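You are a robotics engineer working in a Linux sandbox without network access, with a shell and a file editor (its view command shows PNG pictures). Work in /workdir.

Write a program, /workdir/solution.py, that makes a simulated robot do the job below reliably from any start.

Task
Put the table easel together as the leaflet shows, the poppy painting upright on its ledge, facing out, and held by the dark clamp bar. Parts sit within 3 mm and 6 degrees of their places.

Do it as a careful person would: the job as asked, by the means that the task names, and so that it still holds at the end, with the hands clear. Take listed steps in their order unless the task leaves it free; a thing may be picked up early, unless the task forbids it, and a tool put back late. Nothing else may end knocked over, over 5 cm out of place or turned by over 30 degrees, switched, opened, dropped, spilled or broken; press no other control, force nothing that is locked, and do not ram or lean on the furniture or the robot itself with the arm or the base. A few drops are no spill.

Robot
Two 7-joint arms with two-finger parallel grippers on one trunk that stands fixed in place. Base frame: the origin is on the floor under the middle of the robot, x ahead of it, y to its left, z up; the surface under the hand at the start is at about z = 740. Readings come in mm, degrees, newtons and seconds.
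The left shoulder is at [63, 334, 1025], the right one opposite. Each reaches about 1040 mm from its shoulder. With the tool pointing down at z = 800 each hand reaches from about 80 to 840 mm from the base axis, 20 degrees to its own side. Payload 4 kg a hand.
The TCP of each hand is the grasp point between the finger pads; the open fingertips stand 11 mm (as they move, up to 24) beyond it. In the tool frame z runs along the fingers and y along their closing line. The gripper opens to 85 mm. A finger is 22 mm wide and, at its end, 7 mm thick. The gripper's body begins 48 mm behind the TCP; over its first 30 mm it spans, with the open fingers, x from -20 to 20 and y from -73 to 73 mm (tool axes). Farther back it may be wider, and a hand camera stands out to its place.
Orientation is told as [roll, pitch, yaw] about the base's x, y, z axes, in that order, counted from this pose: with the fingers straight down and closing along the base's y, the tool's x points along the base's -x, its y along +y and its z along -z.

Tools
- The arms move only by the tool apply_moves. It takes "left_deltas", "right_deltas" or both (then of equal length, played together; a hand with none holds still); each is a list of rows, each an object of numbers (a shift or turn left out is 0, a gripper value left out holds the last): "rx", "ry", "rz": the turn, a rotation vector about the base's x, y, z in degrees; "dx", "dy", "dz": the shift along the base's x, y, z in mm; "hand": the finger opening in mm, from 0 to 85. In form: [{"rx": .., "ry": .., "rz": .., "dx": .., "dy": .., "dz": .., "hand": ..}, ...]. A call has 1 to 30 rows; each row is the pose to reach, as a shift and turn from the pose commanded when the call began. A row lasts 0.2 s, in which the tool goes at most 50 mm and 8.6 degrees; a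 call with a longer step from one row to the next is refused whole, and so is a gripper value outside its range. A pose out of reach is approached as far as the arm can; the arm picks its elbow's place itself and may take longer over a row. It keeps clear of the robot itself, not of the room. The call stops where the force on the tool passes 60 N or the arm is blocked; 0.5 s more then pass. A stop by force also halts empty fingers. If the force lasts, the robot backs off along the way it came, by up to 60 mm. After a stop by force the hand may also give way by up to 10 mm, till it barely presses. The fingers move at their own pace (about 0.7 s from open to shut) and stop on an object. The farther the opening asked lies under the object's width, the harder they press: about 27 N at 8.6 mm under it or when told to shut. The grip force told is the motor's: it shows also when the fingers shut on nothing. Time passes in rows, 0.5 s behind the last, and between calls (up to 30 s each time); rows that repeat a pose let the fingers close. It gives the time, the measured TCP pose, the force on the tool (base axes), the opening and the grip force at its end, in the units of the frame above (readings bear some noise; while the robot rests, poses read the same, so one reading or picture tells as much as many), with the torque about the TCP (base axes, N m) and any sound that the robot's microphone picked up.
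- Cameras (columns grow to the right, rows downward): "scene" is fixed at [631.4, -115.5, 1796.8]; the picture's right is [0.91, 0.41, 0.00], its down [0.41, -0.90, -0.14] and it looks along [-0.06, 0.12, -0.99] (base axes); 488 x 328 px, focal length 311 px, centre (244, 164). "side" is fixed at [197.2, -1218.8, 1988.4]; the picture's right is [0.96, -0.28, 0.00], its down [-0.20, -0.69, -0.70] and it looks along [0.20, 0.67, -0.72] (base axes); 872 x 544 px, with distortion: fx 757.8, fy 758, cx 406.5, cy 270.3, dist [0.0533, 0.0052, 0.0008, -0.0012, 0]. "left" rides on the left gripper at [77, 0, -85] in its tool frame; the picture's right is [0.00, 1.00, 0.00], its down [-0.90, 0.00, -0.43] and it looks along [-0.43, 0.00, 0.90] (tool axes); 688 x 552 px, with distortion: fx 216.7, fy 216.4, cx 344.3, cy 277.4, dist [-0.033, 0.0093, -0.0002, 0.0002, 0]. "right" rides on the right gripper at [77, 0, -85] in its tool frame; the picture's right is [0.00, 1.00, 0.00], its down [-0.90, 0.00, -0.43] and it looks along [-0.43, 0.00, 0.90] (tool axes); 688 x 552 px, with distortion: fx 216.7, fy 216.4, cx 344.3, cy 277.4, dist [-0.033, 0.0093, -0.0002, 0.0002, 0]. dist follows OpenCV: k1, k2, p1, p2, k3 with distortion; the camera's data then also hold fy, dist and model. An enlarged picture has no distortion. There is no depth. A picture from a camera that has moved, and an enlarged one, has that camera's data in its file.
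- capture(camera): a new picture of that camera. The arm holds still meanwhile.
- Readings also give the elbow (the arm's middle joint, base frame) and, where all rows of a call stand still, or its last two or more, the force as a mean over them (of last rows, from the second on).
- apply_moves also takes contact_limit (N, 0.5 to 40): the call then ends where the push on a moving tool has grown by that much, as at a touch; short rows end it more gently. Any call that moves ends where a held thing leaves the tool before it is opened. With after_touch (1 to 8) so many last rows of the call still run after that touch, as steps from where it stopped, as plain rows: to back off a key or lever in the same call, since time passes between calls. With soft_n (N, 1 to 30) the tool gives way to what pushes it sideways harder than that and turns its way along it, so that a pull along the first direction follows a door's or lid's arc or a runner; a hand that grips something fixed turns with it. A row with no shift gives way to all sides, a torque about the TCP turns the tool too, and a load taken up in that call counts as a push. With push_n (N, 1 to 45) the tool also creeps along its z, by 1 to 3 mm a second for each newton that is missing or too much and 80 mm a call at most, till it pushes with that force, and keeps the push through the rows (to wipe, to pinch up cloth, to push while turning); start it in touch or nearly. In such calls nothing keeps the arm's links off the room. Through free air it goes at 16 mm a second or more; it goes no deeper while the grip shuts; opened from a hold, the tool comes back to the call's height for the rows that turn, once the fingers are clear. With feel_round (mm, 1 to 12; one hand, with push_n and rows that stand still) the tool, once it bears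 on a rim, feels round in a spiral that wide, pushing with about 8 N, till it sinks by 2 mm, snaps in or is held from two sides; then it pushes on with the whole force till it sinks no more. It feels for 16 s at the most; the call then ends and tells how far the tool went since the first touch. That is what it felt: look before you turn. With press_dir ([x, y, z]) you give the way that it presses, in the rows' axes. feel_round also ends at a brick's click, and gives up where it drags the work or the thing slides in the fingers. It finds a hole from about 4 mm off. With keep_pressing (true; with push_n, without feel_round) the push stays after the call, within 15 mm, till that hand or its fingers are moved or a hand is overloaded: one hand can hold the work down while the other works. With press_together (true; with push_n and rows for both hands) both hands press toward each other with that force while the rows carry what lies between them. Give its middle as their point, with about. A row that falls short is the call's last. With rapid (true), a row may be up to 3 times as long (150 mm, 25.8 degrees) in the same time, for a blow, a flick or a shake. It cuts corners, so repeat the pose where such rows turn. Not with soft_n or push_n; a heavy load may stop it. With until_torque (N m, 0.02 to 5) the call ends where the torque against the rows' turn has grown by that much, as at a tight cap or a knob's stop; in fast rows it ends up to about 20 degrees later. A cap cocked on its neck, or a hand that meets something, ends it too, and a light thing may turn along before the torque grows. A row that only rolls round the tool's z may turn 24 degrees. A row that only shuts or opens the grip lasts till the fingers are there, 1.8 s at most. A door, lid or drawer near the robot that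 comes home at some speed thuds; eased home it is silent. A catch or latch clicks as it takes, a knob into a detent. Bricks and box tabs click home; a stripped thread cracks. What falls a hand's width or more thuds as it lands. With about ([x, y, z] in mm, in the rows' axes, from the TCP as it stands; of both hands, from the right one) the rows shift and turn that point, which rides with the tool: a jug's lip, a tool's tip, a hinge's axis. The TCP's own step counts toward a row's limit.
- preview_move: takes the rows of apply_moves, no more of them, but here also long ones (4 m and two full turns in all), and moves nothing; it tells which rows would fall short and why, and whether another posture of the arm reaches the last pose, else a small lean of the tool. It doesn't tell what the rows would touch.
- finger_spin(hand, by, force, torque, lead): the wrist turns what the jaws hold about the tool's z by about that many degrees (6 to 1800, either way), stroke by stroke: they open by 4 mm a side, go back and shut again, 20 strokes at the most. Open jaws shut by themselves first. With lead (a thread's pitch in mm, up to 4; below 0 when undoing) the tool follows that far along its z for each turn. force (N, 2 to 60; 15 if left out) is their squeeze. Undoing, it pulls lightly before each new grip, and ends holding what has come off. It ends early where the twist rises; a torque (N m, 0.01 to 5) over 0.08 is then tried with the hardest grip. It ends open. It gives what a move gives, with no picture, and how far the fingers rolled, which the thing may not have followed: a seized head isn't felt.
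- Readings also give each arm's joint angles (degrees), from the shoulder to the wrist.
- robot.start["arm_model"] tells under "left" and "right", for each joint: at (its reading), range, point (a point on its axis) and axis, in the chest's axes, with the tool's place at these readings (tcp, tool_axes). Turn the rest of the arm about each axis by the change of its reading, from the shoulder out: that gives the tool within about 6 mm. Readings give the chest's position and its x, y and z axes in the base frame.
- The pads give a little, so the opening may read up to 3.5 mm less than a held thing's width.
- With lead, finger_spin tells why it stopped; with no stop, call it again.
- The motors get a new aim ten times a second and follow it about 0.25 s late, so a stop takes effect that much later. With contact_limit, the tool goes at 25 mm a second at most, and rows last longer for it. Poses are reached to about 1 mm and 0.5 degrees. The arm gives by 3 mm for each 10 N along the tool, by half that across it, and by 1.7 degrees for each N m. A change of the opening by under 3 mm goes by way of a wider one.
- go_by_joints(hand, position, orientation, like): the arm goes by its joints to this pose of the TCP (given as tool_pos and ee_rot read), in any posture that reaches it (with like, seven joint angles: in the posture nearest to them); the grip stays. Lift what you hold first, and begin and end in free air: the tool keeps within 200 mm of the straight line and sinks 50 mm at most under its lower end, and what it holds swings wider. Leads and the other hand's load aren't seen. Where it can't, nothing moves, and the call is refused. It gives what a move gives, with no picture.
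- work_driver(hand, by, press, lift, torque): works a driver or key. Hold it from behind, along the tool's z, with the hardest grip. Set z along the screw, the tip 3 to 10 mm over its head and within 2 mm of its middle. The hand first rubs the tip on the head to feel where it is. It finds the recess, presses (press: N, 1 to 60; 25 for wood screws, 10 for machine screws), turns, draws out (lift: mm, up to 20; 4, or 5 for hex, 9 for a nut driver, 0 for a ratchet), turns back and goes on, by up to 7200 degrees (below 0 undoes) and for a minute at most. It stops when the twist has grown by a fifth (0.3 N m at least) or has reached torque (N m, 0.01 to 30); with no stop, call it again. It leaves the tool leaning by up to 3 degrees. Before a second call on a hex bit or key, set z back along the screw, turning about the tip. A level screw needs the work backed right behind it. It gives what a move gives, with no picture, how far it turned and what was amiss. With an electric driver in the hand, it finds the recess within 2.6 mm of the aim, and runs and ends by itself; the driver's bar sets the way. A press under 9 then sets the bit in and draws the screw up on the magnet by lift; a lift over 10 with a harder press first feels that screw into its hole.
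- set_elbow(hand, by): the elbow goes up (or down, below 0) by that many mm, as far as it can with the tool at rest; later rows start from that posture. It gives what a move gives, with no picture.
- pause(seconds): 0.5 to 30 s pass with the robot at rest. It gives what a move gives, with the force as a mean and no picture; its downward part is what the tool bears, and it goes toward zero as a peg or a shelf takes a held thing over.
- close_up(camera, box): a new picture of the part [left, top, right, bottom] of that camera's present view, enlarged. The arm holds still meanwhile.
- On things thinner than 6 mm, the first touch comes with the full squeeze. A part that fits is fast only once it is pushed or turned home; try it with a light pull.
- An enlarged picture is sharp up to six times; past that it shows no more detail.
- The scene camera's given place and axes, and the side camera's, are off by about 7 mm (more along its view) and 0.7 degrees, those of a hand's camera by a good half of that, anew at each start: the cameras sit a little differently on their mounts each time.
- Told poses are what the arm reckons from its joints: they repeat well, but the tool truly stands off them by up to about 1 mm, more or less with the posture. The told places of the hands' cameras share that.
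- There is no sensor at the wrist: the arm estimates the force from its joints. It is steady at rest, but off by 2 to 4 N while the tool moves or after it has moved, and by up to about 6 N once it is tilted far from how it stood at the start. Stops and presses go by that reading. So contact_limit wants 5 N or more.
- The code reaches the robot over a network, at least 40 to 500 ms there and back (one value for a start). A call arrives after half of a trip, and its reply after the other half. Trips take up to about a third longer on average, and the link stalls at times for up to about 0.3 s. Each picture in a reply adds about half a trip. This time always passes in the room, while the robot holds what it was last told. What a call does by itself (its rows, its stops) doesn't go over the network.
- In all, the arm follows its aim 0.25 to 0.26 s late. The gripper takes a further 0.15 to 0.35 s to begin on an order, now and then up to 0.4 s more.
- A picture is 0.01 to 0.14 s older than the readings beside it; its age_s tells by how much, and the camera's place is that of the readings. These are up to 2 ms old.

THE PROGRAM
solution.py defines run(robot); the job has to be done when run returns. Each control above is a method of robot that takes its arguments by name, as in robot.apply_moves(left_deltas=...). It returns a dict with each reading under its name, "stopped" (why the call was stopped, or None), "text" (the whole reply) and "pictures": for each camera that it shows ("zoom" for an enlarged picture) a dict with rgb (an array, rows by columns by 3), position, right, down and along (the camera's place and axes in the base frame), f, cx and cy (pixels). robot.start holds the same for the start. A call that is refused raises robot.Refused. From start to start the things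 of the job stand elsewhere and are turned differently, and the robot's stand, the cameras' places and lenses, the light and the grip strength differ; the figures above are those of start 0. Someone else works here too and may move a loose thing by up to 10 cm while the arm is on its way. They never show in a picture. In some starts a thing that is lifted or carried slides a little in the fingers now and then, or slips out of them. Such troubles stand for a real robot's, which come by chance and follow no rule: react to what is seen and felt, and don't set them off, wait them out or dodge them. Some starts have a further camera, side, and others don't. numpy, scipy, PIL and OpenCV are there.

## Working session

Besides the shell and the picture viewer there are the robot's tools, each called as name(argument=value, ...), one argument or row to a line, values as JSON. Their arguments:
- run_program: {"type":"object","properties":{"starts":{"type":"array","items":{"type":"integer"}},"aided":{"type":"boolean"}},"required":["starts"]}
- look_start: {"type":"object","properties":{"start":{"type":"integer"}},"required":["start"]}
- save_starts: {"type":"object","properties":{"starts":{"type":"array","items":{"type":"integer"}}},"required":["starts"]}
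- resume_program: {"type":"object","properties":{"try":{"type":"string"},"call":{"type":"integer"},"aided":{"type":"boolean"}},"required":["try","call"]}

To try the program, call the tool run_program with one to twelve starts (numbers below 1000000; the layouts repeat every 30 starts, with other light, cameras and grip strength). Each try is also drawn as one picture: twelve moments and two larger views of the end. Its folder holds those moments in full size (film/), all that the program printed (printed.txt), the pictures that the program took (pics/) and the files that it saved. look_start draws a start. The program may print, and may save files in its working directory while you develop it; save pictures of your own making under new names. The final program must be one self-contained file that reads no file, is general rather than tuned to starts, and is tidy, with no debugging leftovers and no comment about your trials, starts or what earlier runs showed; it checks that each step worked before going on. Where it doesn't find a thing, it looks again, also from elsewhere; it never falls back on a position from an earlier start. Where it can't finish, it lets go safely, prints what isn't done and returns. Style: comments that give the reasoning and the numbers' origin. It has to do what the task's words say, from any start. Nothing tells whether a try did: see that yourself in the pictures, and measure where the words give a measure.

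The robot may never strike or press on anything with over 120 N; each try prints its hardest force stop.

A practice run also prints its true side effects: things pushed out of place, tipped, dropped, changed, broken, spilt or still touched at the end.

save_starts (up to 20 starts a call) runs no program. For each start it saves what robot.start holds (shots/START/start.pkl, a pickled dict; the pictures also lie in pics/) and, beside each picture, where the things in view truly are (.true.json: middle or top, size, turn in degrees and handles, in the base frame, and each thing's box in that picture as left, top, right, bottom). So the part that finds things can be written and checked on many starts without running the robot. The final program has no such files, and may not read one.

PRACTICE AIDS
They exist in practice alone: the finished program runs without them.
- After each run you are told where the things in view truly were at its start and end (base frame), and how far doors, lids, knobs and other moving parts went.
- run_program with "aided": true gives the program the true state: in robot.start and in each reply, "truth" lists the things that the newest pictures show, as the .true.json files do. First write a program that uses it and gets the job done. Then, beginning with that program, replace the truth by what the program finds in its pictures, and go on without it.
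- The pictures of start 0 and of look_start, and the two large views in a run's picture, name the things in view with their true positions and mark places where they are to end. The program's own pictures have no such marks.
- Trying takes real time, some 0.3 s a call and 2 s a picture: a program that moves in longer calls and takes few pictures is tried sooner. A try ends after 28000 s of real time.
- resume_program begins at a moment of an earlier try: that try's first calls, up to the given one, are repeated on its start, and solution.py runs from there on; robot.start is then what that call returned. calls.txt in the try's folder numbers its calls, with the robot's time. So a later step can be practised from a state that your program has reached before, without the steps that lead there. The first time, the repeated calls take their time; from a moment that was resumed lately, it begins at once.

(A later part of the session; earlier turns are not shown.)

```bash
cd /workdir && cat src/g_survey.py src/h_steps.py
```

```text
# ---------------------------------------------------------------------------
# Finding things
# ---------------------------------------------------------------------------

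LEVEL = [0.1, 0.1]  # doubt in roll and pitch for what stands on the table
LARGE_SQUARE, SMALL_SQUARE = 240, 130  # mm from a searched square's middle to its sides

# The sides on which a part may rest, the usual one first.
ON_SIDE, ON_END = [turn(y=90), turn(y=-90)], [turn(x=-90), turn(x=90)]
STANCES = {BASE: [np.eye(4)], POST: [ON_END[0], ON_SIDE[0]], PEG: [np.eye(4), ON_END[0]],
           LEDGE: [np.eye(4), *ON_SIDE, turn(x=180), *ON_END], CLAMP: [np.eye(4), *ON_SIDE, *ON_END],
           RAIL: [np.eye(4), ON_SIDE[0], ON_END[0]],
           PAINTING: [np.eye(4), ON_SIDE[0], turn(y=65), turn(x=20) @ ON_SIDE[0], turn(y=30), ON_END[0]]}


def doubt(T, shift_mm, tilt, yaw):
    """Deviations in a part's own axes, from those about the level and the upright axes."""
    return np.r_[[shift_mm] * 3, np.where(np.abs(T[2, :3]) > 0.7, yaw, tilt)]


class Survey(Bench):
    def spot_base(self, views, area):
        """Roughly, with the cameras as told. Gives whether the base is in the views."""
        sightings = [fit([view], [Guess(BASE, T, [15, 15, 8, *LEVEL, 5], BASE.middle)], [], 8)[0]
                     for view in views for T in likely_poses([view], BASE, np.eye(4), area, [], 4)]
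        best = best_of(seen for seen in sightings if seen.support > SEEN and seen.samples > 150)
        log('base', [(round(float(s.support), 2), int(s.samples)) for s in sightings], best and best.pose[:3, 3])  #DEV
        if best:
            self.base.pose = facing_robot(best.pose)
        return best is not None

    def find_base(self, views):
        """In the views at hand, else from other places high above the table."""
        area = apply(shift(z=self.board.pose[2, 3]), box(200, 800, -300, 300, 0, 0))
        if self.spot_base(views, area):
            return
        for x, hand in itertools.product((450, 600), self.hands):
            self.park(self.other(hand))
            self.face(hand, np.array([x, 0, area[0, 2]]), [(90 * hand.side, 75)], 450)
            if self.spot_base([self.view(hand, area)], area):
                return
        raise Impasse("the easel's base isn't to be seen")

    def calibrate(self, hand, earlier):
        """Views of the base with the hand turned and leaning in different ways tell how its camera sits.

        Gives those views, or none if they don't agree, as when the base was moved meanwhile.
        """
        self.park(self.other(hand))
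        views, outer = [], 90 * hand.side
        for azimuth, elevation, roll in ((outer, 40, 0), (180, 50, 180), (-outer, 50, 180), (0, 85, 0)):
            middle = apply(self.base.pose, BASE.middle)
            sights = [(azimuth, min(90, elevation + more)) for more in (0, 15, 30)]
            if self.face(hand, middle, sights[:2], 270, [roll]) or self.face(hand, middle, sights[2:], 270, [roll]):
                views.append(self.view(hand, apply(self.base.pose, BASE.corners), 50))
        # Each view is first brought onto the base by itself: in the joint fit it might catch the wrong edges.
        rough = Guess(BASE, self.base.pose, [10, 10, 10, 1, 1, 3], BASE.middle)
        for view, seen in [(view, locate([view], rough, [])) for view in views]:
            view.jitter = gap(view.camera, rough.pose @ inv(seen.pose) @ view.camera)
            view.place()
        guesses, hands = [rough._replace(doubt=[10, 10, 10, *LEVEL, 3])], self.hands[:1 + bool(earlier)]
        self.base.pose = fit(earlier + views, guesses, [], 4, hands)[0].pose
        guesses = [Guess(BASE, self.base.pose, [0.1] * 6, BASE.middle)]
        DEV.show('calib')  #DEV
        supports = [fit([view], guesses, [], 1)[0].support for view in earlier + views]
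        log('calib', hand.name, gap(MOUNT, hand.mount), self.base.pose[:3, 3], np.array(supports))  #DEV
        return views if len(views) > 2 and min(supports) > SEEN else []

    def look_down(self, spot, half, sights):
        """Two views from above of the square that reaches half mm around a spot of the board, and its corners."""
        hand = self.hands[int(spot[1] > 0)]
        hand = self.other(hand) if hand.load else hand
        self.park(self.other(hand))
        middle = self.board.pose @ shift(*spot)
        views = []
        for azimuth, elevation in sights:
            self.face(hand, middle[:3, 3], [(azimuth, elevation), (azimuth, elevation + 8)], 400, [90, -90])
            views.append(self.view(hand, apply(middle, box(-half, half, -0.8 * half, 0.8 * half, 0, 0))))
        return views, apply(middle, box(-half, half, -half, half, 0, 0))

    def align_board(self, views):
        guess = Guess(BOARD, self.board.pose, [15, 15, 0.01, 0.01, 0.01, 3], BOARD.middle)
        seen = fit(views, [guess], self.things([self.board]), 16)[0]
        log('board', seen.pose[:3, 3], round(seen.support, 2), seen.samples)  #DEV
        if seen.support > SEEN:
            self.board.pose = seen.pose

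    def review(self, views, parts):
        """Brings the loose parts in the views up to date. Gives whether one isn't borne out, and so is missing."""
        for part in parts:
            if not part.fitted and all(hand.load is not part for hand in self.hands):
                guess = Guess(part.shape, part.pose, doubt(part.pose, 1, 1, 2), part.shape.middle)
                seen = locate(views, guess, self.things([part]))
                DEV.compare(part, seen, 'review')  #DEV
                if seen.samples > 100:
                    part.pose = seen.pose if seen.support > SEEN else None
        self.settle()
        return any(part.pose is None for part in parts)

    def at_rest(self, shape, T):
        """Puts right what views from above tell poorly: a part doesn't sink in, and one that is all but level is level."""
        middle = shift(*apply(T, shape.middle))
        level = middle @ turn(*onto(T[:3, :3] @ upper_axis(T), Z)) @ inv(middle) @ T
        if np.abs(apply(level, shape.corners) - apply(T, shape.corners))[:, 2].max() < 3:  # on a batten it is 4 mm
            T = level
        return shift(z=max(0, *(self.floor(corner) - corner[2] for corner in apply(T, shape.corners)))) @ T

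    def sightings(self, part, stance, views, area):
        """Where the views show the part resting on that side. Among so many poses, chance ones reach 0.8."""
        known, centre = self.things([part]), shift(*part.shape.middle)
        for T in likely_poses(views, part.shape, stance, area, known, 4):
            part.pose = T
            self.settle()  # what is fitted on the base hides some of it
            guess, others = Guess(part.shape, T, doubt(T, 8, 10, 6), part.shape.middle), self.things([part])
            seen = fit(views, [guess], others, 8)[0]
            if seen.support > 0.55:
                seen = locate(views, guess._replace(pose=seen.pose, doubt=guess.doubt / 2), others)
                T = self.at_rest(part.shape, seen.pose)
                rests = fit(views, [guess._replace(pose=T, doubt=doubt(T, 0.5, 0.7, 2))], others, 2)[0]
                seen = rests._replace(support=(seen.support + rests.support) / 2)
            # It has to rest on something without reaching into it, and be neither its twin nor its printed likeness.
            room = min(clearance(part.shape, seen.pose, *thing) for thing in known + [(TABLE, self.board.pose)])
            twin = any(shape is part.shape and apart(P @ centre, seen.pose @ centre)[0] < 10 for shape, P in known)
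            middle = apply(inv(self.board.pose) @ seen.pose, part.shape.middle)
            printed = middle[2] > 25 and LEAFLET.distance(middle[None])[0] < 0
            log('   cand', part.name, apply(seen.pose, part.shape.middle), round(seen.support, 2), seen.samples, round(room, 1))  #DEV
            if seen.support > 0.8 and seen.samples > 100 and abs(room) < 4 and not twin and not printed:
                yield seen

    def search(self, part, looks):
        """Looks for the part on one side after another. Each of two views leads in turn: in one it may be hidden."""
        best = None
        for stance, order in itertools.product(STANCES[part.shape], (1, -1)):
            seen = best_of(seen for views, area in looks for seen in self.sightings(part, stance, views[::order], area))
            if seen and (not best or seen.support > best.support + 0.03):
                best = seen
            if best and best.support > 0.87:
                break
        part.pose = best and best.pose
        self.settle()
        DEV.compare(part, best, 'found')  #DEV

    def missing(self, half):
        """The parts to look for in squares of that size: a peg shows well enough only in the small ones."""
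        return [part for part in self.parts
                if part.pose is None and not part.fitted and (part.shape is PEG) == (half == SMALL_SQUARE)]

    def look_over(self, spots, half, sights):
        looks = [self.look_down(spot, half, sights) for spot in spots]
        views = [view for pair, _ in looks for view in pair]
        known = [part for part in self.parts[1:] if part.pose is not None]
        self.align_board(views)
        for part in self.missing(half):  # first, as it may cover a known one
            self.search(part, looks)
        if self.review(views, known):
            for part in self.missing(half):
                self.search(part, looks)
        DEV.scene(views, self)  #DEV

    def find_missing(self, near=None, sights=((180, 78), (0, 78))):
        """Looks over stretch after stretch, first around the point given, until all parts are known."""
        rounds = [([(-20, -220), (-20, 220)], LARGE_SQUARE), ([(-100, 0)], SMALL_SQUARE),
                  ([(0, -400), (0, 0), (0, 400)], LARGE_SQUARE)]
        grid = [(x, y) for x in (-100, 100) for y in (-300, -100, 100, 300)]
        if near is not None:
            near = apply(inv(self.board.pose), near)[:2]
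            rounds = [([near], LARGE_SQUARE), ([near], SMALL_SQUARE)] + rounds
            grid.sort(key=lambda spot: np.linalg.norm(spot - near))
        for k, (spots, half) in enumerate(rounds + [([spot], SMALL_SQUARE) for spot in grid]):
            if k == 0 or self.missing(half):
                self.look_over(spots, half, sights)
        # Of two like parts, the left one goes to the left.
        for left, right in (self.posts, self.pegs):
            if not left.fitted and all(hand.load is None for hand in self.hands) and right.pose is not None:
                if left.pose is None or left.pose[1, 3] < right.pose[1, 3]:
                    left.pose, right.pose = right.pose, left.pose

    def survey(self):
        blockers = [(hand.shape, hand.at) for hand in self.hands]
        self.find_base([View(hand.lens, hand, blockers) for hand in self.hands])
        self.board.pose = self.base.pose  # the base is set out in the board's middle
        for _ in range(3):
            views = self.calibrate(self.hands[0], [])
            if views and self.calibrate(self.hands[1], views):
                break
            for hand in self.hands:
                hand.mount = MOUNT
            self.find_base([])
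        else:
            raise Impasse("the views of the base don't agree")
        self.board.pose = levelled(self.board.pose, self.base.pose[2, 3])
        self.find_missing()


# ---------------------------------------------------------------------------
# The leaflet's steps: where each part belongs, and how it may be held on the way there
# ---------------------------------------------------------------------------

SOCKET_Z, FOOT_Z = 38.0, 4.0  # the mouth and the floor of the base's sockets
TIP_Z, SHOULDER_Z = 258.0, 240.0  # on a post
HALF_TURNS = [np.eye(4), turn(z=180), turn(x=180), turn(y=180)]


def pinch(x, y, z, side, tilt, width):
    """A grasp: the tool closing along a part's x, with the middle of its fingertips' end at x, y, z.

    It leans out to one side by tilt, with the camera on that side.
    """
    return shift(x, y, z) @ turn(x=-side * tilt) @ turn(z=-90 * side) @ DOWN @ shift(z=-fingertip(width))


def width_in(shape, grasp):
    return round(np.ptp(shape.corners @ grasp[:3, 1]))


def upper_axis(P):
    """Which of a part's own axes points up."""
    return max((way * axis for axis in (X, Y, Z) for way in (1, -1)), key=lambda axis: P[2, :3] @ axis)


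def passing_grasps(shape, up, new_up):
    """Grasps, from a part's middle outward, that come from above both now and with new_up pointing up.

    To tip it over, the hand leans half-way toward that side. A peg that has rolled up to a wall
    may be taken askew, as it turns with the closing fingers, and with their very edge.
    """
    body, yaws = (shape.solids[0], (0, 22, -22, 45)) if shape is PEG else (shape.corners, (0,))
    leans = [(tilt, apply(turn(*(yaw + quarter) * up), np.roll(up, 1)))
             for yaw in yaws for tilt in (0, 20, 35) for quarter in (0, 90, 180, 270)]
    for tilt, along in leans if new_up @ up else [(tilt, new_up) for tilt in (45, 35, 55)]:
        axes, across = np.array([up, along]), np.cross(along, up)
        half, width = np.ptp(body @ axes.T, axis=0) / 2, round(np.ptp(shape.corners @ across))
        middle = ((body @ axes.T).min(0) + half) @ axes + ((shape.corners @ across).min() + width / 2) * across
        lean = np.array([np.cos(np.radians(tilt)), np.sin(np.radians(tilt))])
        outs = sorted(itertools.product(*(np.arange(-3, max(-2, reach - 10), 7) for reach in half)), key=sum)
        for out, closing in itertools.product(outs + [(-3, 7)] * (tilt == 0), (across, -across)):
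            tip = middle + np.maximum(out, 11 * lean[::-1] + 2 - half) @ axes  # its corners 2 mm off the board
            grasp = pose(np.c_[np.cross(lean @ axes, closing), closing, -lean @ axes], tip)
            if width < 70 and (half - out).min() < 30:
                grasp = grasp @ shift(z=-fingertip(width))
                if clearance(hand_shape(width + 8), grasp, shape, np.eye(4), 5) > 3:
                    yield grasp


class Step:
    way = np.array([0.0, 0.0, -1.0])  # in which the part goes in, in the easel's axes
    side = None  # of the hand that has to do it, if only one can
    push = 8.0  # N, to bring it home
    hover = 30.0  # mm before its mouth, where it is first looked at
    # Where to try if it catches (mm, across its way): steps of a little less than the tightest joint's play.
    asides = 0.45 * np.array([(0, 0), (0, 0), (0, 0), (0, 1), (0, -1), (1, 0), (-1, 0),
                              (1, 1), (-1, -1), (1, -1), (-1, 1)])
    # Each kind of step also tells its depth (mm from the mouth to the seat), its marks (points of the part
    # by which its place is judged) and its sights (from where the other hand watches, best first: so far
    # round to its own side, and so high, in degrees).

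    def __init__(self, bench, part, carriers):
        self.bench, self.part, self.carriers = bench, part, carriers
        self.title = part.name

    @property
    def rims(self):
        """How far short of its seat the part meets edges on which it may catch."""
        return [self.depth]

    def lying(self):
        return self.part.pose

    def alike(self):
        """The poses that the part can't be told from."""
        return [self.part.pose]

    def next_up(self):
        """The part's axes that it should be tipped up to; none if it rests on a side from which it can be taken.

        The fingers can't span its length, so from any other side it goes by way of standing on end.
        """
        if any(P[2, 2] > 0.7 for P in self.alike()):
            return []
        return [Z] if upper_axis(self.part.pose) @ Y else [Y, -Y]

    def direction(self):
        return self.bench.base.pose[:3, :3] @ self.way

    def short_of_seat(self, mm):
        return shift(*(-mm * self.direction())) @ self.seat()

    def lead_in(self):
        """The last poses of the carry."""
        return [self.short_of_seat(self.depth + self.hover)]

    def to_go(self):
        return gap(self.part.pose, self.seat())[:3] @ self.direction()

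    def off(self, mm):
        """Distance and angle of the part from the pose so far short of its seat."""
        T = self.short_of_seat(mm)
        misses = apply(self.part.pose, self.marks) - apply(T, self.marks)
        return np.linalg.norm(misses, axis=1).max(), apart(T, self.part.pose)[1]

    def known(self):
        return all(each.pose is not None for each in [self.part, *self.carriers])

    def engaged(self):
        """Whether the part is so far in that it stays there by itself."""
        if not self.known():
            return False
        dist, angle = self.off(self.to_go())
        return self.to_go() < self.rims[-1] - 4 and dist < 10 and angle < 15

    def seated(self):
        """Sideways its joint holds it truer than a picture can tell, so the depth decides. The task allows 3 mm."""
        misses = apply(self.part.pose, self.marks) - apply(self.seat(), self.marks)
        return self.engaged() and np.abs(misses @ self.direction()).max() < 2.2


class PostStep(Step):
    depth, push = SOCKET_Z - FOOT_Z, 6.0
    marks = [(0, 0, 0), (0, 0, HOLE_Z)]
    sights = [(20, 30), (40, 40), (40, 55)]

    def __init__(self, bench, part, side):
        super().__init__(bench, part, [bench.base])
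        self.side, self.title = side, ("right post", "left post")[side > 0]

    def seat(self):
        return self.bench.base.pose @ shift(0, self.side * POST_Y, FOOT_Z)

    def mouths(self):
        return apply(self.seat(), [(0, 0, self.depth)])

    def alike(self):
        return [self.part.pose @ S for S in HALF_TURNS[:2]]

    def next_up(self):
        return []

    def grasps(self, side):
        """Lists of grasps; a later list is for when no grasp of an earlier one will do."""
        # Held at a slant, a lying post comes upright by half a turn of the wrist. The fingertips reach far
        # beyond its middle where battens lift it. Lying on a narrow side, it is taken the other way across.
        for yaw, width, height in ((90 - 90 * side, 20, 14), (-90, 14, 20), (90, 14, 20)):
            for beyond in (height / 2 + 5, height / 2 - 2):
                yield [turn(z=yaw) @ pinch(0, 11 * np.cos(np.radians(tilt)) - beyond, z, 1, tilt, width)
                       for z in (82, 100, 120) for tilt in (50, 45, 55, 40, 60)]


class PegStep(Step):
    depth, push, hover = 18.0, 4.0, 14.0
    marks = [(0, 0, 0)]
    sights = [(10, 25), (25, 30), (40, 45)]
    asides = 2.5 * Step.asides  # its round tip finds the hole from 1.5 mm off
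    lean = 25.0  # the peg is round: turned about its axis, the hand leans past the post

    def __init__(self, bench, part, post, side):
        super().__init__(bench, part, [post, bench.base])
        self.side, self.title = side, ("right peg", "left peg")[side > 0]
        self.way = np.array([0.0, -side, 0.0])

    @property
    def rims(self):
        return [self.depth - 5]  # a tip that catches is 2 mm in, and the post gives by 3 mm

    def seat(self):
        return self.carriers[0].pose @ shift(0, 7 * self.side, HOLE_Z) @ turn(z=90 - 90 * self.side)

    def mouths(self):
        return apply(self.seat(), [(0, 0, 0)])

    def lying(self):
        # The highlight on its brass pin blurs its tilt and height: it lies level, or stands on its head.
        P = self.part.pose
        axes, stance, height = (self.bench.base.pose, turn(x=-90), 18) if self.next_up() else (P, np.eye(4), 7)
        lowest = self.bench.floor(P[:3, 3]) + height
        return levelled(pose(axes[:3, :3], P[:3, 3]), P[2, 3] if P[2, 3] > lowest + 4 else lowest) @ stance

    def alike(self):
        return [self.lying() @ turn(y=way * self.lean) for way in (1, -1)]

    def next_up(self):
        return [X, -X, Z, -Z] if upper_axis(self.part.pose) @ Y else []

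    def grasps(self, side):
        for way in (-side, side):  # to the front if it can: behind, the camera comes close to the painting
            yield [turn(y=way * self.lean) @ pinch(0, 12.3, -1.0, 1, 13, 14)]


class BarStep(Step):
    """A bar that goes over both posts, down to a height above their feet."""

    marks = [(0, -POST_Y, 0), (0, POST_Y, 0)]
    sights = [(10, 20), (25, 20), (45, 20), (65, 15), (80, 20), (40, 40)]
    asides = 0.7 * np.outer((0, 0, 0, 1, -1, 2, -2, 0.5, -0.5, 1.5, -1.5), (0, 1))  # fore and aft the posts taper

    def __init__(self, bench, part, height):
        super().__init__(bench, part, bench.posts)
        self.height, self.depth = height, TIP_Z - height

    @property
    def rims(self):
        return [height - self.height for height in (TIP_Z, SHOULDER_Z) if height > self.height]

    def short_of_seat(self, mm):
        left, right = (post.pose @ shift(z=self.height + mm) for post in self.carriers)
        up = self.bench.base.pose[:3, 2]
        back = unit(np.cross(left[:3, 3] - right[:3, 3], up))
        return pose(np.c_[back, np.cross(up, back), up], (left + right)[:3, 3] / 2)

    def seat(self):
        return self.short_of_seat(0)

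    def mouths(self):
        return np.array([apply(post.pose, (0, 0, TIP_Z)) for post in self.carriers])

    def alike(self):
        return [self.part.pose @ S for S in HALF_TURNS[:4 if self.part.shape is RAIL else 1]]

    def grasps(self, side):
        x, width = self.part.shape.middle[0], np.ptp(self.part.shape.corners[:, 0])
        if self.part.shape is LEDGE:
            # Low between the posts there is no room for the camera: the hand leans in from outside.
            for z in (4, 8):
                yield [pinch(x, side * y, z, side, tilt, width) for y, tilt in ((72, 30), (60, 30), (82, 25), (92, 20))]
        else:
            # High over a distant easel the arm only reaches with the hand leaning to its own side.
            for z in (2, 5, 8):
                yield [pinch(x, way * y, z + 11 * np.sin(np.radians(tilt)), way, tilt, width)
                       for way, y, tilt in ((side, 0, 0), (-side, 0, 0), (side, 10, 12), (side, 20, 22),
                                            (side, 30, 0), (side, -25, 0), (side, -25, 12))]


class PaintingStep(Step):
    depth, push = 10.0, 4.0  # from the top of the ledge's lip
    marks = [(0, 0, 0), (0, 0, 120)]
    sights = [(65, 35), (45, 45), (80, 45)]

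    def __init__(self, bench, part):
        super().__init__(bench, part, [bench.ledge, *bench.posts])

    def seat(self):
        # Its foot just behind the lip and its top just before the posts: only so can the clamp's tab pass it.
        foot = apply(self.bench.ledge.pose, (-36.5, 0, 15))
        top = np.mean([apply(post.pose, (-15.7, 0, 201)) for post in self.bench.posts], 0)
        upright = levelled(shift(*foot) @ pose(self.bench.ledge.pose[:3, :3]), foot[2])
        back, _, up = apply(inv(upright), top)
        return upright @ turn(y=np.degrees(np.arctan2(back, up)))

    def seated(self):
        return self.off(0)[0] < 2.8  # nothing holds it sideways

    def lead_in(self):
        over = self.short_of_seat(self.depth + self.hover)
        return [shift(*-60 * self.bench.base.pose[:3, 0]) @ over, over]

    def mouths(self):
        return apply(self.seat(), [(0, -90, 10), (0, 90, 10)])

    def grasps(self, side):
        yield [pinch(0, 0, 98, way, tilt, 10) for way, tilt in ((side, 0), (-side, 0), (side, 15))]

    def edge_grasps(self):
        """Grasps 15 mm over its top or a side edge, for when it has fallen flat; they miss the ledge and the posts."""
        grasps = [pinch(0, y, 105, 1, 0, 10) for y in (0, 35, -35, 82, -82)]
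        grasps += [pinch(0, 75 * side, z, side, 90, 10) for z in (60, 80, 40, 100, 112) for side in (1, -1)]
        return [grasp @ roll for grasp in grasps for roll in HALF_TURNS[:2]]


def leaflet_steps(bench):
    sides = (1, -1)
    on_pegs = HOLE_Z + 7  # the pegs' heads are 14 mm thick
    on_painting = on_pegs + 14 + 118  # the groove's floor, and the leaning painting
    return ([PostStep(bench, post, side) for post, side in zip(bench.posts, sides)]
            + [PegStep(bench, peg, post, side) for peg, post, side in zip(bench.pegs, bench.posts, sides)]
            + [BarStep(bench, bench.ledge, on_pegs), PaintingStep(bench, bench.painting),
               BarStep(bench, bench.clamp, on_painting), BarStep(bench, bench.rail, SHOULDER_Z)])
```

```bash
cd /workdir && cat src/i_handling.py
```

```text
# ---------------------------------------------------------------------------
# Taking parts up and setting them down
# ---------------------------------------------------------------------------

LIFT = 45.0  # mm straight up, clear of the other parts
BACK = shift(z=-60)  # along the tool, to just before a grasp
SCOOP_OPENING = 26  # mm: the upper fingertip passes 7 mm over a flat painting


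def at_most(count, items):
    return list(itertools.islice(items, count))


def finger_room(obstacles, opening, *poses):
    return min(room([(hand_shape(opening), np.eye(4))], T, obstacles, 5) for T in poses)


def way_in(obstacles, T, width):
    """The widest opening with which the fingers get round a part to the pose T, and their room; or None."""
    shut = finger_room(obstacles, width, T)
    for spare in (14, 9, 5) if shut > 0.5 else ():
        opened = finger_room(obstacles, width + spare, T, T @ shift(z=-20))
        if opened > 0.5:
            return width + spare, min(shut, opened)
    return None


def roomy_opening(obstacles, shape, P, grasp):
    """The opening for that grasp on a part at P, if the hand can also draw back and lift there; else None."""
    opening, _ = way_in(obstacles, P @ grasp, width_in(shape, grasp)) or (None, None)
    if opening and finger_room(obstacles, opening, P @ grasp @ BACK, shift(z=LIFT) @ P @ grasp) > 4:
        return opening
    return None


class Handling(Survey):
    def nearer_hand(self, step):
        return self.hands[int((step.side or (inv(self.base.pose) @ step.part.pose)[1, 3]) > 0)]

    def leeway(self, shape, P):
        """How much of the leaflet's room, which is a cautious guess, a part that lies at P shows to be free."""
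        farthest = apply(inv(self.board.pose) @ P, shape.corners)[:, 0].max()
        return max(0, farthest + 25 - LEAFLET.corners[:, 0].min())

    def holds(self, hand, step):
        """Lists of ways to take the step's part that are clear here and on the way in: its pose, grasp, opening."""
        part = step.part
        obstacles = self.obstacles(hand, [part])
        poses = [part.pose] if step.engaged() else step.alike()
        for grasps in step.grasps(hand.side):
            options = []
            for (rank, grasp), P in itertools.product(enumerate(grasps), poses):
                width = width_in(part.shape, grasp)
                entry = (P @ grasp)[2, 2] < -0.55 and way_in(obstacles, P @ grasp, width)
                if entry:
                    way = [step.short_of_seat(mm) @ grasp for mm in np.linspace(0, step.depth + step.hover, 4)]
                    there = min(finger_room(obstacles, width, *way), finger_room(obstacles, width + 10, way[0]))
                    opening, here = entry
                    if there > 0.3:
                        options.append((min(here, 2) + there / 2 + opening / 6 - rank / 10, P, grasp, opening))
            if options:
                yield [option[1:] for option in sorted(options, key=lambda option: -option[0])[:5]]

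    def look_close(self, hand, step, P):
        """Brings the pose of the step's part, about to be taken at P, up to date: someone may have moved it."""
        part = step.part
        views = [self.view(hand, apply(P, part.shape.corners), 15)]
        seen = locate(views, Guess(part.shape, P, doubt(P, 0.7, 0.5, 2), part.shape.middle), self.things([part]))
        DEV.show('pick')  #DEV
        DEV.compare(part, seen, 'pick')  #DEV
        if seen.support < SEEN:
            self.lose(part)
            raise Setback("it no longer lies where it was seen")
        part.pose = seen.pose
        if not step.engaged():
            part.pose = min([step.lying(), *step.alike()], key=lambda Q: sum(apart(P, Q)))

    def seize(self, hand, step, grasp):
        """Shuts the fingers on the step's part, and lifts it clear if it is loose."""
        part, width = step.part, width_in(step.part.shape, grasp)
        hand.grip(0)
        if not min(width, 14) - 2.5 < hand.opening < width + 2.5:  # no wooden part is thinner where it may be held
            raise Setback(f"the fingers shut to {hand.opening:.0f} mm, not {width}")
        hand.load, hand.hold, hand.width = part, inv(grasp), hand.opening
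        if not step.engaged():
            part.origin = hand.aim @ hand.hold
            hand.move([shift(z=LIFT) @ hand.aim], pace=0.3)

    def take(self, hand, step, P, grasp, opening):
        """From just before the grasp: looks, goes in by feel and takes hold."""
        self.look_close(hand, step, P)
        T = step.part.pose @ grasp
        hand.move([T @ shift(z=-45)], opening)
        if not hand.feel_to(T):
            raise Setback("the fingers met something on their way")
        self.seize(hand, step, grasp)

    def lay(self, hand, P):
        """Sets the held part down by feel and lets go."""
        T = P @ inv(hand.hold)
        if self.travel(hand, [[shift(z=LIFT) @ T, T]]) is None:
            raise Setback("there is no way to set it down")
        hand.feel_to(T)
        self.withdraw(hand)

    def free_places(self, shape, P, up, obstacles):
        """Where on the board a part at P could rest with that axis up, at best close by on what bears it now."""
        if upper_axis(P) @ up:
            for mm, angle in [(0, 0), *itertools.product((12, 20, 35), range(0, 360, 45))]:
                Q = shift(*apply(turn(z=angle), mm * X)) @ P
                if self.over_board(apply(Q, shape.middle)) and 0.5 < room([(shape, Q)], shift(z=3), obstacles) < 6:
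                    yield Q
        flat = turn(*onto(P[:3, :3] @ up, Z)) @ pose(P[:3, :3]) @ shift(*-shape.middle)
        height = -apply(flat, shape.corners)[:, 2].min()
        spots = apply(self.board.pose, [(x, y, height) for x in range(-120, 121, 30) for y in range(-360, 361, 30)])
        margins = box(-7, 7, -7, 7, 2, 2)[::2]
        for spot in sorted(spots, key=lambda spot: np.linalg.norm(spot - apply(P, shape.middle))):
            Q = shift(*spot) @ flat
            raised = apply(shift(z=8) @ inv(self.board.pose) @ Q, shape.cloud)
            borne = raised[BOARD.distance(raised) < 0.5]
            if len(borne) and np.ptp(borne[:, 1]) > 100:  # it bridges two battens
                Q = shift(z=8) @ Q
            if all(room([(shape, Q)], shift(*margin), obstacles) > 1.5 for margin in margins):
                yield Q

    def passing_holds(self, hand, step, new_up):
        """A few clear grasps, each with its opening, by which the step's part can be set down with that axis up."""
        shape, P, obstacles = step.part.shape, step.lying(), self.obstacles(hand, [step.part])
        holds = ((grasp, roomy_opening(obstacles, shape, P, grasp)) for grasp in passing_grasps(shape, upper_axis(P), new_up))
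        return at_most(3, (hold for hold in holds if hold[1]))

    def handy(self, hand, step, P):
        """Whether the hand could go on with the step's part if that lay at P, or 4 mm short of there."""
        part, now = step.part, step.part.pose
        part.pose = shift(*4 * unit((now - P)[:2, 3])) @ P
        paths = [[P @ grasp @ BACK, P @ grasp, shift(z=2 * LIFT) @ P @ grasp] for new_up in step.next_up()
                 for grasp, _ in self.passing_holds(hand, step, new_up)]
        paths += [path for Q, grasp, _ in next(self.holds(hand, step), [])[:2]
                  for path in self.errands(hand, part, Q, grasp, step.lead_in() + [step.seat()])]
        part.pose = now
        return any((hand.chain.postures(path)[1] < EASY).any() for path in paths)

    def errands(self, hand, part, P, grasp, goals):
        """The tool's clear paths, either way round, to take a part at P and bring it through the goal poses."""
        T, way = P @ grasp, [Q @ grasp for Q in goals]
        movers = [(hand_shape(width_in(part.shape, grasp)), np.eye(4)), (part.shape, inv(grasp))]
        for long_way in (False, True):
            carry = self.route(hand, movers, shift(z=LIFT) @ T, way[0], self.obstacles(hand, [part]), long_way)
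            if carry:
                yield [T @ BACK, T, *carry, *way, way[-1] @ BACK]

    def set_down_anew(self, hand, step, new_up):
        """Holds the step's part wherever it is free, and lays it where it is handier. Gives whether it did."""
        part, shape, start = step.part, step.part.shape, step.lying()
        obstacles, middle = self.obstacles(hand, [part]), shift(*apply(start, shape.middle))
        holds = self.passing_holds(hand, step, new_up)
        # Tipped and turned by half a turn, the part needs only a roll of the wrist.
        for yaw in () if not holds else (0, 180, 90, -90) if new_up @ upper_axis(start) else (180, 90, -90, 0):
            places = self.free_places(shape, middle @ turn(z=yaw) @ inv(middle) @ start, new_up, obstacles)
            options = ((P, [hold for hold in holds if roomy_opening(obstacles, shape, P, hold[0])])
                       for P in at_most(60, places) if sum(apart(start, P)) > 10 + 30 * part.asides)
            options = at_most(3, ((P, usable) for P, usable in options if usable and self.handy(hand, step, P)))
            plans = [(path, P, *hold) for P, usable in options for hold in usable
                     for path in self.errands(hand, part, start, hold[0], [shift(z=LIFT) @ P, P])]
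            k = self.travel(hand, [plan[0] for plan in plans], holds[0][1])
            log('aside', new_up, yaw, len(holds), len(options), k, k is not None and gap(start, plans[k][1]))  #DEV
            if k is not None:
                _, P, *hold = plans[k]
                self.take(hand, step, start, *hold)
                self.lay(hand, P)
                part.asides += 1
                return True
        return False

    def tip_over(self, hand, step):
        return any(self.set_down_anew(hand, step, new_up) for new_up in step.next_up())

    def set_aside(self, hand, step):
        return self.set_down_anew(hand, step, upper_axis(step.lying()))

    def scoop_path(self, obstacles, P, grasp):
        """The tool's path that swings a flat painting at P up into that grasp, and how far under it gets; or None.

        Sloping by 35 degrees, the lower fingertip is 6 mm high: it fits under an edge that a batten, or the
        board's rim, lifts by 8 mm. At 60 degrees the opposite edge no longer skids, and the fingers can go on.
        """
        T = P @ grasp
        edge, span = apply(T, (0, 0, fingertip(10) - 15)) - 5 * Z, np.ptp(PAINTING.corners @ grasp[:3, 2])
        inward, closing = unit(T[:3, 2] * (1, 1, 0)), Z * np.sign(T[2, 1])

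        def tool(tip, slope):
            axes = turn(*slope * np.cross(Z, inward)) @ pose(np.c_[np.cross(closing, inward), closing, inward])
            return shift(*tip) @ axes @ shift(0, closing[2] * SCOOP_OPENING / 2, -fingertip(SCOOP_OPENING))

        height = edge[2] - self.floor(edge + span * inward)
        hinge = edge + np.sqrt(max(0, span ** 2 - height ** 2)) * inward - height * Z
        for under in np.arange(4, -1, -0.5):
            tip = edge + 9 * inward - under * Z  # some mm too far, so that the edge surely bears on the pad
            if finger_room(obstacles, SCOOP_OPENING, tool(tip, 35), tool(tip - 20 * inward, 35)) > -0.5:
                path = [tool(tip - 20 * inward + mm * Z, 35) for mm in (LIFT, 2)] + [tool(tip - 14 * inward, 35)]
                at_first = np.degrees(np.arctan2(height, (hinge - edge) @ inward))
                for t in np.linspace(0, 1, 13):
                    arm = apply(turn(*t * (60 - at_first) * np.cross(Z, inward)), tip - hinge)
                    path.append(tool(hinge + arm - 8 * t * unit(arm), max(35, at_first + t * (60 - at_first))))
                if finger_room(obstacles, SCOOP_OPENING, path[0], *path[4:]) > 2:
                    return path + [path[-1] @ shift(z=9)], under
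        return None

    def scoop(self, hand, step):
        """Takes up the painting if it has fallen flat. Gives whether it did."""
        part, plans = step.part, []
        if part is not self.painting or not upper_axis(part.pose) @ X:
            return False
        obstacles = self.obstacles(hand, [part])
        for grasp in step.edge_grasps():
            path, under = self.scoop_path(obstacles, part.pose, grasp) or (None, None)
            if path and finger_room(obstacles, 20, step.seat() @ grasp) > 0.3:
                errands = self.errands(hand, part, path[-1] @ inv(grasp), grasp, step.lead_in() + [step.seat()])
                plans += [(under, path + errand[1:], path, grasp) for errand in errands]
        plans.sort(key=lambda plan: -plan[0])
        plans = [plan for plan in plans if len(hand.chain.postures(plan[1])[0])]
        k = self.travel(hand, [plan[1] for plan in plans], SCOOP_OPENING)
        log('scoop', len(plans), k, k is not None and (plans[k][0], plans[k][3][:3, 3]))  #DEV
        if k is None:
            return False
        _, _, path, grasp = plans[k]
        if not hand.feel_to(path[1]) or hand.play(through(path[1:], 4, 2)):
            raise Setback("the fingers met something on their way")
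        self.seize(hand, step, grasp)
        return True

    def fetch(self, hand, step):
        """Takes the step's part by a grasp with which the arm can do the whole step. Gives whether it did."""
        def paths(P, grasp, _):
            if step.engaged():
                return [[P @ grasp @ BACK, P @ grasp, step.seat() @ grasp]]
            return self.errands(hand, step.part, P, grasp, step.lead_in() + [step.seat()])

        for holds in self.holds(hand, step):
            plans = [(path, hold) for hold in holds for path in paths(*hold)]
            k = self.travel(hand, [path for path, _ in plans], holds[0][2])
            log('grasp', step.title, len(holds), len(plans), k)  #DEV
            if k is not None:
                self.take(hand, step, *plans[k][1])
                return True
        return False

    def pick(self, step):
        """Takes the step's part with the nearer hand, or else the other. Gives the hand that has it."""
        nearer = self.nearer_hand(step)
        hands = [nearer] if step.side else [nearer, self.other(nearer)]
        attempts = list(itertools.product(hands, sorted({0, self.leeway(step.part.shape, step.part.pose)})))
        for means in [self.fetch] if step.engaged() else [self.fetch, self.scoop, self.tip_over, self.set_aside]:
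            for hand, self.leaflet_back in attempts:
                self.park(self.other(hand))
                if means(hand, step):
                    if hand.load:
                        return hand
                    raise Setback("it had to be set down otherwise first")
        raise Setback("there is no way to take it")

    def withdraw(self, hand):
        """Lets go of what the fingers are shut on, and backs away if their tips are near anything."""
        hand.load = None
        if hand.reading("gripper_force") > 5 or hand.opening < 3:
            hand.grip(min(85, hand.opening + 10))
        tips = Shape([box(-11, 11, -hand.opening / 2 - 7, hand.opening / 2 + 7, -20, 5)], spacing=5)
        if room([(tips, np.eye(4))], hand.pads, self.obstacles(hand)) < 20:
            hand.move([hand.aim @ BACK], pace=0.4)
```

```bash
cd /workdir && cat src/j_work.py; cat tools/build.py; cat /tmp/grem.py
```

```text
# ---------------------------------------------------------------------------
# Fitting parts, checking them, and getting over setbacks
# ---------------------------------------------------------------------------

TRIES = 10  # at one step
# How a part may have slid between the pads (tool axes): turned about their closing line, and shifted.
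SLIDES = np.array([shift(x, 0, z) @ turned for turned in (turn(y=angle) for angle in range(-30, 31))
                   for x in range(-8, 9, 2) for z in range(-6, 15, 2)])


def shows_poppies(view, T):
    """Whether the front of a painting at T has blooms, redder than its canvas, above its middle. Its back is plain."""
    y, z = np.meshgrid(np.arange(-70, 71, 2), np.arange(25, 106, 2))
    rgb = view.colours(view.project(apply(T, np.dstack([np.full(y.shape, -5), y, z])))[0])
    redness = (rgb[..., 0] - rgb[..., 1]) / (rgb[..., 0] + rgb[..., 1] + 20)
    blooms = redness > np.median(redness) + 0.06
    log('poppies', blooms.mean(), z[blooms].mean() if blooms.any() else None)  #DEV
    return blooms.mean() > 0.02 and z[blooms].mean() > PAINTING.middle[2]


class Work(Handling):
    def standing(self, parts):
        """What is known of the base, and of the given parts in it, before another look at them."""
        guesses = {self.base: Guess(BASE, self.base.pose, [2, 2, 0.1, *LEVEL, 1], BASE.middle)}
        for step in [step for step in self.steps if step.part in parts]:
            if step.part.shape is POST:
                # It has 0.3 mm of play in its socket, and stands upright until the ledge's weight tips it forward.
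                guesses[step.part] = Guess(POST, step.seat(), [0.25, 0.25, 0.4, 0.15, 0.6, 1], np.zeros(3), True)
            else:
                guesses[step.part] = Guess(step.part.shape, step.part.pose, [1.5] * 6, np.zeros(3), True)
        return guesses

    def in_fingers(self, hand, T):
        """What is known of a held part: it can slide between the pads, and turn about their closing line."""
        pads = inv(T) @ hand.pads
        closing = np.abs(pads[:3, 1]) > 0.7
        return Guess(hand.load.shape, T, np.r_[np.where(closing, 1, 4), np.where(closing, 5, 1)], pads[:3, 3])

    def make_out(self, views, guesses):
        """Fits parts (each with its guess) all at once, so that the cameras' errors cancel between them.

        Notes their poses. Gives whether each is there, leaving out those of which too little shows to tell.
        """
        def merit(sightings):
            return np.mean([seen.support for seen in sightings if seen.samples > 20] or [0])

        sightings = fit(views, list(guesses.values()), self.things(guesses), 4)
        if merit(sightings) < SURE:
            others = [fit(views, list(guesses.values()), self.things(guesses), reach) for reach in (1, 16)]
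            sightings = max([sightings] + [each for each in others if merit(each) > merit(sightings) + 0.02], key=merit)
        DEV.show('measure')  #DEV
        there = {}
        for part, seen in zip(guesses, sightings):
            DEV.compare(part, seen, f'  moved {gap(guesses[part].pose, seen.pose)}')  #DEV
            if seen.samples > (20 if seen.support > SEEN else 100):
                there[part] = seen.support > SEEN
            if there.get(part, True):
                part.pose = seen.pose
                if part.fitted:
                    part.place = inv(sightings[0].pose) @ part.pose
        return there

    def make_out_on(self, views, step, guess, candidates):
        """Finds the step's part, at its guess or a candidate pose, along with what carries it. Gives what isn't there."""
        seen = locate(views, guess, self.things([step.part]), candidates)
        there = self.make_out(views, {**self.standing(step.carriers), step.part: guess._replace(pose=seen.pose)})
        return [part for part in [step.part, *step.carriers] if not there.get(part, part is not step.part)]

    def measure(self, hand, step, watchers):
        """Finds the held part and what it is to go on in the same pictures."""
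        part, expected = hand.load, hand.at @ hand.hold
        views = [self.view(each, step.mouths(), 35) for each in watchers]
        views.append(self.view(watchers[-1], np.vstack([step.mouths(), apply(expected, part.shape.corners)]), 70))
        slid = hand.pads @ SLIDES @ inv(hand.pads) @ expected
        for each in self.make_out_on(views, step, self.in_fingers(hand, expected), slid):
            raise Setback(f"the {each.name} isn't to be seen where it should be")
        log('  rel', gap(step.seat(), part.pose))  #DEV
        hand.hold = inv(hand.at) @ part.pose

    def steady(self, hand):
        """Holds the base by the foot on the hand's side: pushed sideways, it slides at 2 N."""
        foot = self.base.pose @ shift(y=101 * hand.side) @ turn(z=90)
        obstacles = self.obstacles(hand)
        grips = [foot @ pinch(0, 58 * end, 12, end, tilt, 22) for end in (1, -1) for tilt in (25, 15)]
        grips = [T for T in grips if finger_room(obstacles, 45, T) > 4]
        k = self.travel(hand, [[T @ shift(z=-50), T] for T in grips], 45)
        if k is None:
            return False
        if not hand.feel_to(grips[k]):
            raise Setback("the steadying hand met something")
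        hand.grip(0)
        return True

    def watch(self, hand, step):
        """Brings the other hand to where it sees the joint. Gives the hands whose cameras do."""
        other = self.other(hand)
        sights = [(azimuth, elevation) for round_by, elevation in step.sights
                  for azimuth in (180 + round_by * hand.side, -round_by * hand.side)]
        if step.part.shape is PEG and self.steady(other):
            return [hand, other]
        return [hand, other] if self.face(other, step.mouths().mean(0) + (0, 0, 10), sights, 220) else [hand]

    def ease_in(self, hand, step, rim, watchers):
        """Brings the part past an edge that it meets rim mm short of its seat. Gives the aim's allowance.

        The base slides under the least drag, so a part that bears on the edge is lifted, looked at
        again and tried a little to the side. Going 4.5 mm too far presses with 7 N or so.
        """
        way = step.direction()
        across = np.array([self.base.pose[:3, 0], np.cross(way, self.base.pose[:3, 0])])
        # Friction leaves the arm some tenths of a mm off its aim, alike in like moves.
        allowance = gap(hand.at @ hand.hold, hand.aim @ hand.hold)
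        for k, aside in enumerate(step.asides):
            allowance[:3] -= allowance[:3] @ way * way
            aside = np.r_[aside @ across, 0, 0, 0]
            hand.play([moved(step.short_of_seat(rim + mm), allowance + aside) @ inv(hand.hold)
                       for mm in (4, 2, 0.5, -1, -2.5, -4.5, -4.5)])
            miss = gap(step.short_of_seat(rim), hand.at @ hand.hold)
            log('  peck', k, aside[:3], miss)  #DEV
            if miss[:3] @ way > 1.8:
                return allowance + aside
            allowance -= 0.4 * (miss - aside)
            hand.play([shift(*(-mm * way)) @ hand.aim for mm in (4, 9, 9)])
            if k % 5 == 1:
                self.measure(hand, step, watchers)
        raise Setback("it catches on an edge")

    def insert(self, hand, step, watchers):
        allowance = np.zeros(6)
        for rim in [rim for rim in step.rims if rim < step.to_go() + 2]:
            if step.to_go() > rim + 8:
                hand.feel_to(moved(step.short_of_seat(rim + 4), allowance) @ inv(hand.hold))
            allowance = self.ease_in(hand, step, rim, watchers)
        hand.feel_to(moved(step.short_of_seat(-1), allowance) @ inv(hand.hold))
        hand.press(step.direction(), step.push)

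    def inspect(self, step, views):
        """Looks for the step's part, let go, in its place or on the way there, and notes whether it is home."""
        part = step.part
        way = [step.short_of_seat(mm) @ turn(x=roll) for mm in np.arange(0, step.depth, 2) for roll in range(-4, 5)]
        if part in self.make_out_on(views, step, Guess(part.shape, step.seat(), [2] * 6, np.zeros(3)), way):
            part.pose = None
        elif step.seated():
            part.place = inv(self.base.pose) @ part.pose
        log('INSPECT', step.title, DEV.rec.n, part.pose is not None and (gap(step.seat(), part.pose), step.seated()))  #DEV
        self.settle()

    def check_easel(self, current=None):
        """Looks the easel over from both sides of its front: what has been fitted, and the current step's part.

        Gives the steps that are amiss and can't be done again, because later parts cover theirs.
        """
        whole = apply(self.base.pose, box(-60, 40, -112, 112, 0, 262))
        views = []
        for hand in [hand for hand in self.hands if not hand.load]:
            self.park(self.other(hand))
            for rounds in ((60, 70, 80), (30, 0, -30)):
                sights = [(180 - round_by * hand.side, elevation) for elevation in (25, 35, 50) for round_by in rounds]
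                if self.face(hand, whole.mean(0), sights, 320, (90, -90, 0), 25):
                    views.append(self.view(hand, whole, 20))
        seen = locate(views, self.standing([])[self.base], self.things([self.base]))
        if seen.support < SEEN:
            self.lose(self.base)
            raise Setback("the easel isn't to be seen where it stood")
        self.base.pose = seen.pose
        self.settle()
        if current:
            self.inspect(current, views)
        done = [step for step in self.steps if step.part.fitted]
        there = self.make_out(views, self.standing([step.part for step in done]))
        log('CHECK', [(step.title, there.get(step.part), bool(step.seated()), round(float(step.to_go()), 1), round(float(step.off(0)[0]), 1)) for step in done])  #DEV
        if there.get(self.painting):
            there[self.painting] = any(shows_poppies(view, self.painting.pose) for view in views)
        amiss = [step for step in done if step.part in there and not (there[step.part] and step.seated())]
        while amiss and (amiss[-1] is done.pop() or not self.ledge.fitted):
            part = amiss.pop().part
            part.place = None
            if not there[part]:
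                self.lose(part)
        self.settle()
        return amiss

    def find_front(self, hand):
        """The painting's shape is alike in four poses: a look at its face tells which it is in.

        Face down, it is taken to have fallen from upright by the shortest way.
        """
        middle = shift(*PAINTING.middle)
        poses = [self.painting.pose @ middle @ half @ inv(middle) for half in HALF_TURNS]
        for P in sorted(poses, key=lambda P: (P[2, 0] > 0.5, apart(P, self.base.pose)[1])):
            if P[2, 0] > 0.5:
                self.painting.pose = P
                return
            ahead = 180 if P[2, 0] < -0.9 else np.degrees(np.arctan2(-P[1, 0], -P[0, 0]))
            sights = [(ahead + round_by, elevation) for elevation in (45, 55, 70) for round_by in (0, 30, -30)]
            if self.face(hand, apply(P, PAINTING.middle), sights, 260):
                view = self.view(hand, apply(P, PAINTING.corners), 20)
                seen = locate([view], Guess(PAINTING, P, [1] * 6, PAINTING.middle), self.things([self.painting]))
                DEV.show('front')  #DEV
                DEV.compare(self.painting, seen, 'front')  #DEV
                if seen.support < SEEN:
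                    break
                if shows_poppies(view, seen.pose):
                    self.painting.pose = seen.pose
                    return
        self.lose(self.painting)
        raise Setback("its poppies aren't to be seen")

    def put_in(self, step):
        part = step.part
        if not step.known():
            self.find_missing(self.focus, [(90, 62), (-90, 62)])  # from the sides this time
        if not step.known():
            raise Impasse(f"the {step.title if part.pose is None else 'base'} isn't to be found")
        hand = next((each for each in self.hands if each.load is part), None)
        if hand is None:
            self.free_hands(keep=False)
            if part is self.painting and not step.engaged():
                self.find_front(self.nearer_hand(step))
            hand = self.pick(step)
        self.park(self.other(hand))
        engaged = step.engaged()

        def way():
            return [T @ inv(hand.hold) for T in step.lead_in() + [step.short_of_seat(mm) for mm in (step.depth, 5)]]

        if not engaged and self.travel(hand, [way()]) is None:
            raise Setback("there is no way to its place")
        self.leaflet_back = 0
        watchers = self.watch(hand, step)
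        self.measure(hand, step, watchers)
        if not engaged:
            if finger_room(self.obstacles(hand), round(hand.opening), *way()) < 0:
                self.free_hands(keep=False)
                raise Setback("it has slid too far in the fingers")
            hand.move([step.short_of_seat(step.depth + 6) @ inv(hand.hold)], pace=0.2)
            self.measure(hand, step, watchers)
        self.insert(hand, step, watchers)
        self.measure(hand, step, watchers)
        if not step.engaged():
            raise Setback("it didn't go in")
        for each in watchers:
            self.withdraw(each)
        places = np.vstack([apply(T, part.shape.corners) for T in (step.seat(), part.pose)])
        self.focus = places.mean(0)
        self.inspect(step, [self.view(each, places, 60) for each in watchers])
        if not part.fitted:
            raise Setback("it isn't home")

    def free_hands(self, keep):
        """Backs the hands off. A part that is still held loose is put back where it came from, unless it is kept."""
        for hand in sorted(self.hands, key=lambda hand: hand.load is not None):
            step = next((step for step in self.steps if step.part is hand.load), None)
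            if hand.has_lost_load():
                self.withdraw(hand)
                self.lose(step.part)
            elif step is None or step.engaged():
                self.withdraw(hand)
            else:
                inside = step.depth + step.hover - step.to_go() if step.known() else 0
                if inside > 5 and step.off(step.to_go())[0] < 30:
                    hand.move([shift(*-inside * step.direction()) @ hand.at], pace=0.2)
                if not keep:
                    self.park(self.other(hand))
                    self.leaflet_back = self.leeway(step.part.shape, step.part.origin)
                    self.lay(hand, step.part.origin)

    def recover(self, step, keep):
        """Finds out anew how things stand: in the easel if the trouble was there, and on the table."""
        part = step.part
        self.free_hands(keep)
        where = self.focus if part.pose is None else apply(part.pose, part.shape.middle)
        if self.base.pose is not None and where is not None and not part.fitted:
            if np.linalg.norm((where - self.base.pose[:3, 3])[:2]) < 105:
                self.check_easel(None if any(hand.load for hand in self.hands) else step)
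        if self.base.pose is None or not (part.fitted or step.engaged()):
            self.find_missing(where)

    def assemble(self):
        """Works through the steps. Gives those that the last check finds amiss."""
        self.survey()
        setbacks, unsure = collections.Counter(), False
        while True:
            waiting = [step for step in self.steps if not step.part.fitted]
            step = (waiting or self.steps[-1:])[0]
            try:
                if unsure:
                    self.recover(step, keep=setbacks[step] % 2)  # every other time with a new grasp
                elif waiting:
                    self.put_in(step)
                else:
                    amiss = self.check_easel()
                    if all(step.part.fitted for step in self.steps):
                        return amiss
                unsure = False
            except (Setback, self.robot.Refused) as trouble:
                print(f"The {step.title}: {trouble}.")
                setbacks[step] += 1
                unsure = True
                if setbacks[step] == TRIES:
                    raise Impasse(f"{TRIES} tries at the {step.title} came to nothing") from trouble

    def stand_back(self):
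        """Lets go of everything and takes the hands away, as far as each can."""
        with contextlib.suppress(Setback, self.robot.Refused):
            self.free_hands(keep=False)
        for hand in self.hands:
            with contextlib.suppress(Setback, self.robot.Refused):
                self.park(hand)


def run(robot):
    work = Work(robot)
    try:
        amiss = ", ".join(step.title for step in work.assemble())
        print(f"Not seen in place at the end: {amiss}." if amiss else "The easel is together and has been checked.")
    except (Impasse, Setback, robot.Refused) as trouble:
        undone = [step.title for step in work.steps if not step.part.fitted] or ["the last check"]
        print(f"Not done: {', '.join(undone)} ({trouble}).")
    finally:
        work.stand_back()
import sys,glob,re,os
# [STOP=title] build.py [final | dev [run call]]
src=''.join(open(f).read() for f in sorted(glob.glob('/workdir/src/[a-z]_*.py')))
if len(sys.argv)>1 and sys.argv[1]=='final':
    src=''.join(l for l in src.splitlines(True) if '#DEV' not in l).rstrip()+'\n'
else:
    res=(glob.glob(f'/workdir/runs/{sys.argv[2]}*')[0],int(sys.argv[3])) if len(sys.argv)>3 else None
    if os.environ.get('EXTRA'): src+=open(os.environ['EXTRA']).read()
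    src+=f'\nRESUME={res!r}\nSTOP={os.environ.get("STOP")!r}\n'+open('/workdir/src/dev_rec.py').read()
if __name__=='__main__':
    compile(src,'solution.py','exec'); open('/workdir/solution.py','w').write(src)

GREM = dict(painting=(0, 170))
_rng = None
_move = Hand.move
def _grem_move(hand, path, opening=None, pace=1.0):
    global _rng
    if _rng is None: _rng = np.random.default_rng(int(np.asarray(hand.lens['rgb']).sum()) + SALT)
    if hand.load and hand.load.name in GREM and pace == 0.6:
        mm = _rng.uniform(*GREM.pop(hand.load.name))
        dense = through([hand.aim] + path, 5, 1.5)
        _move(hand, dense[:min(len(dense), 1 + int(mm / 5))], None, pace)
        print('The gremlin drops', hand.load.name, 'after', round(mm), apply(hand.load.pose, hand.load.shape.middle).round())
        hand.note(hand.robot.apply_moves(**hand.rows([hand.aim] * 2, hand.opening + 4)))
        hand.grip(0)
    _move(hand, path, opening, pace)
Hand.move = _grem_move
SALT = 0
```

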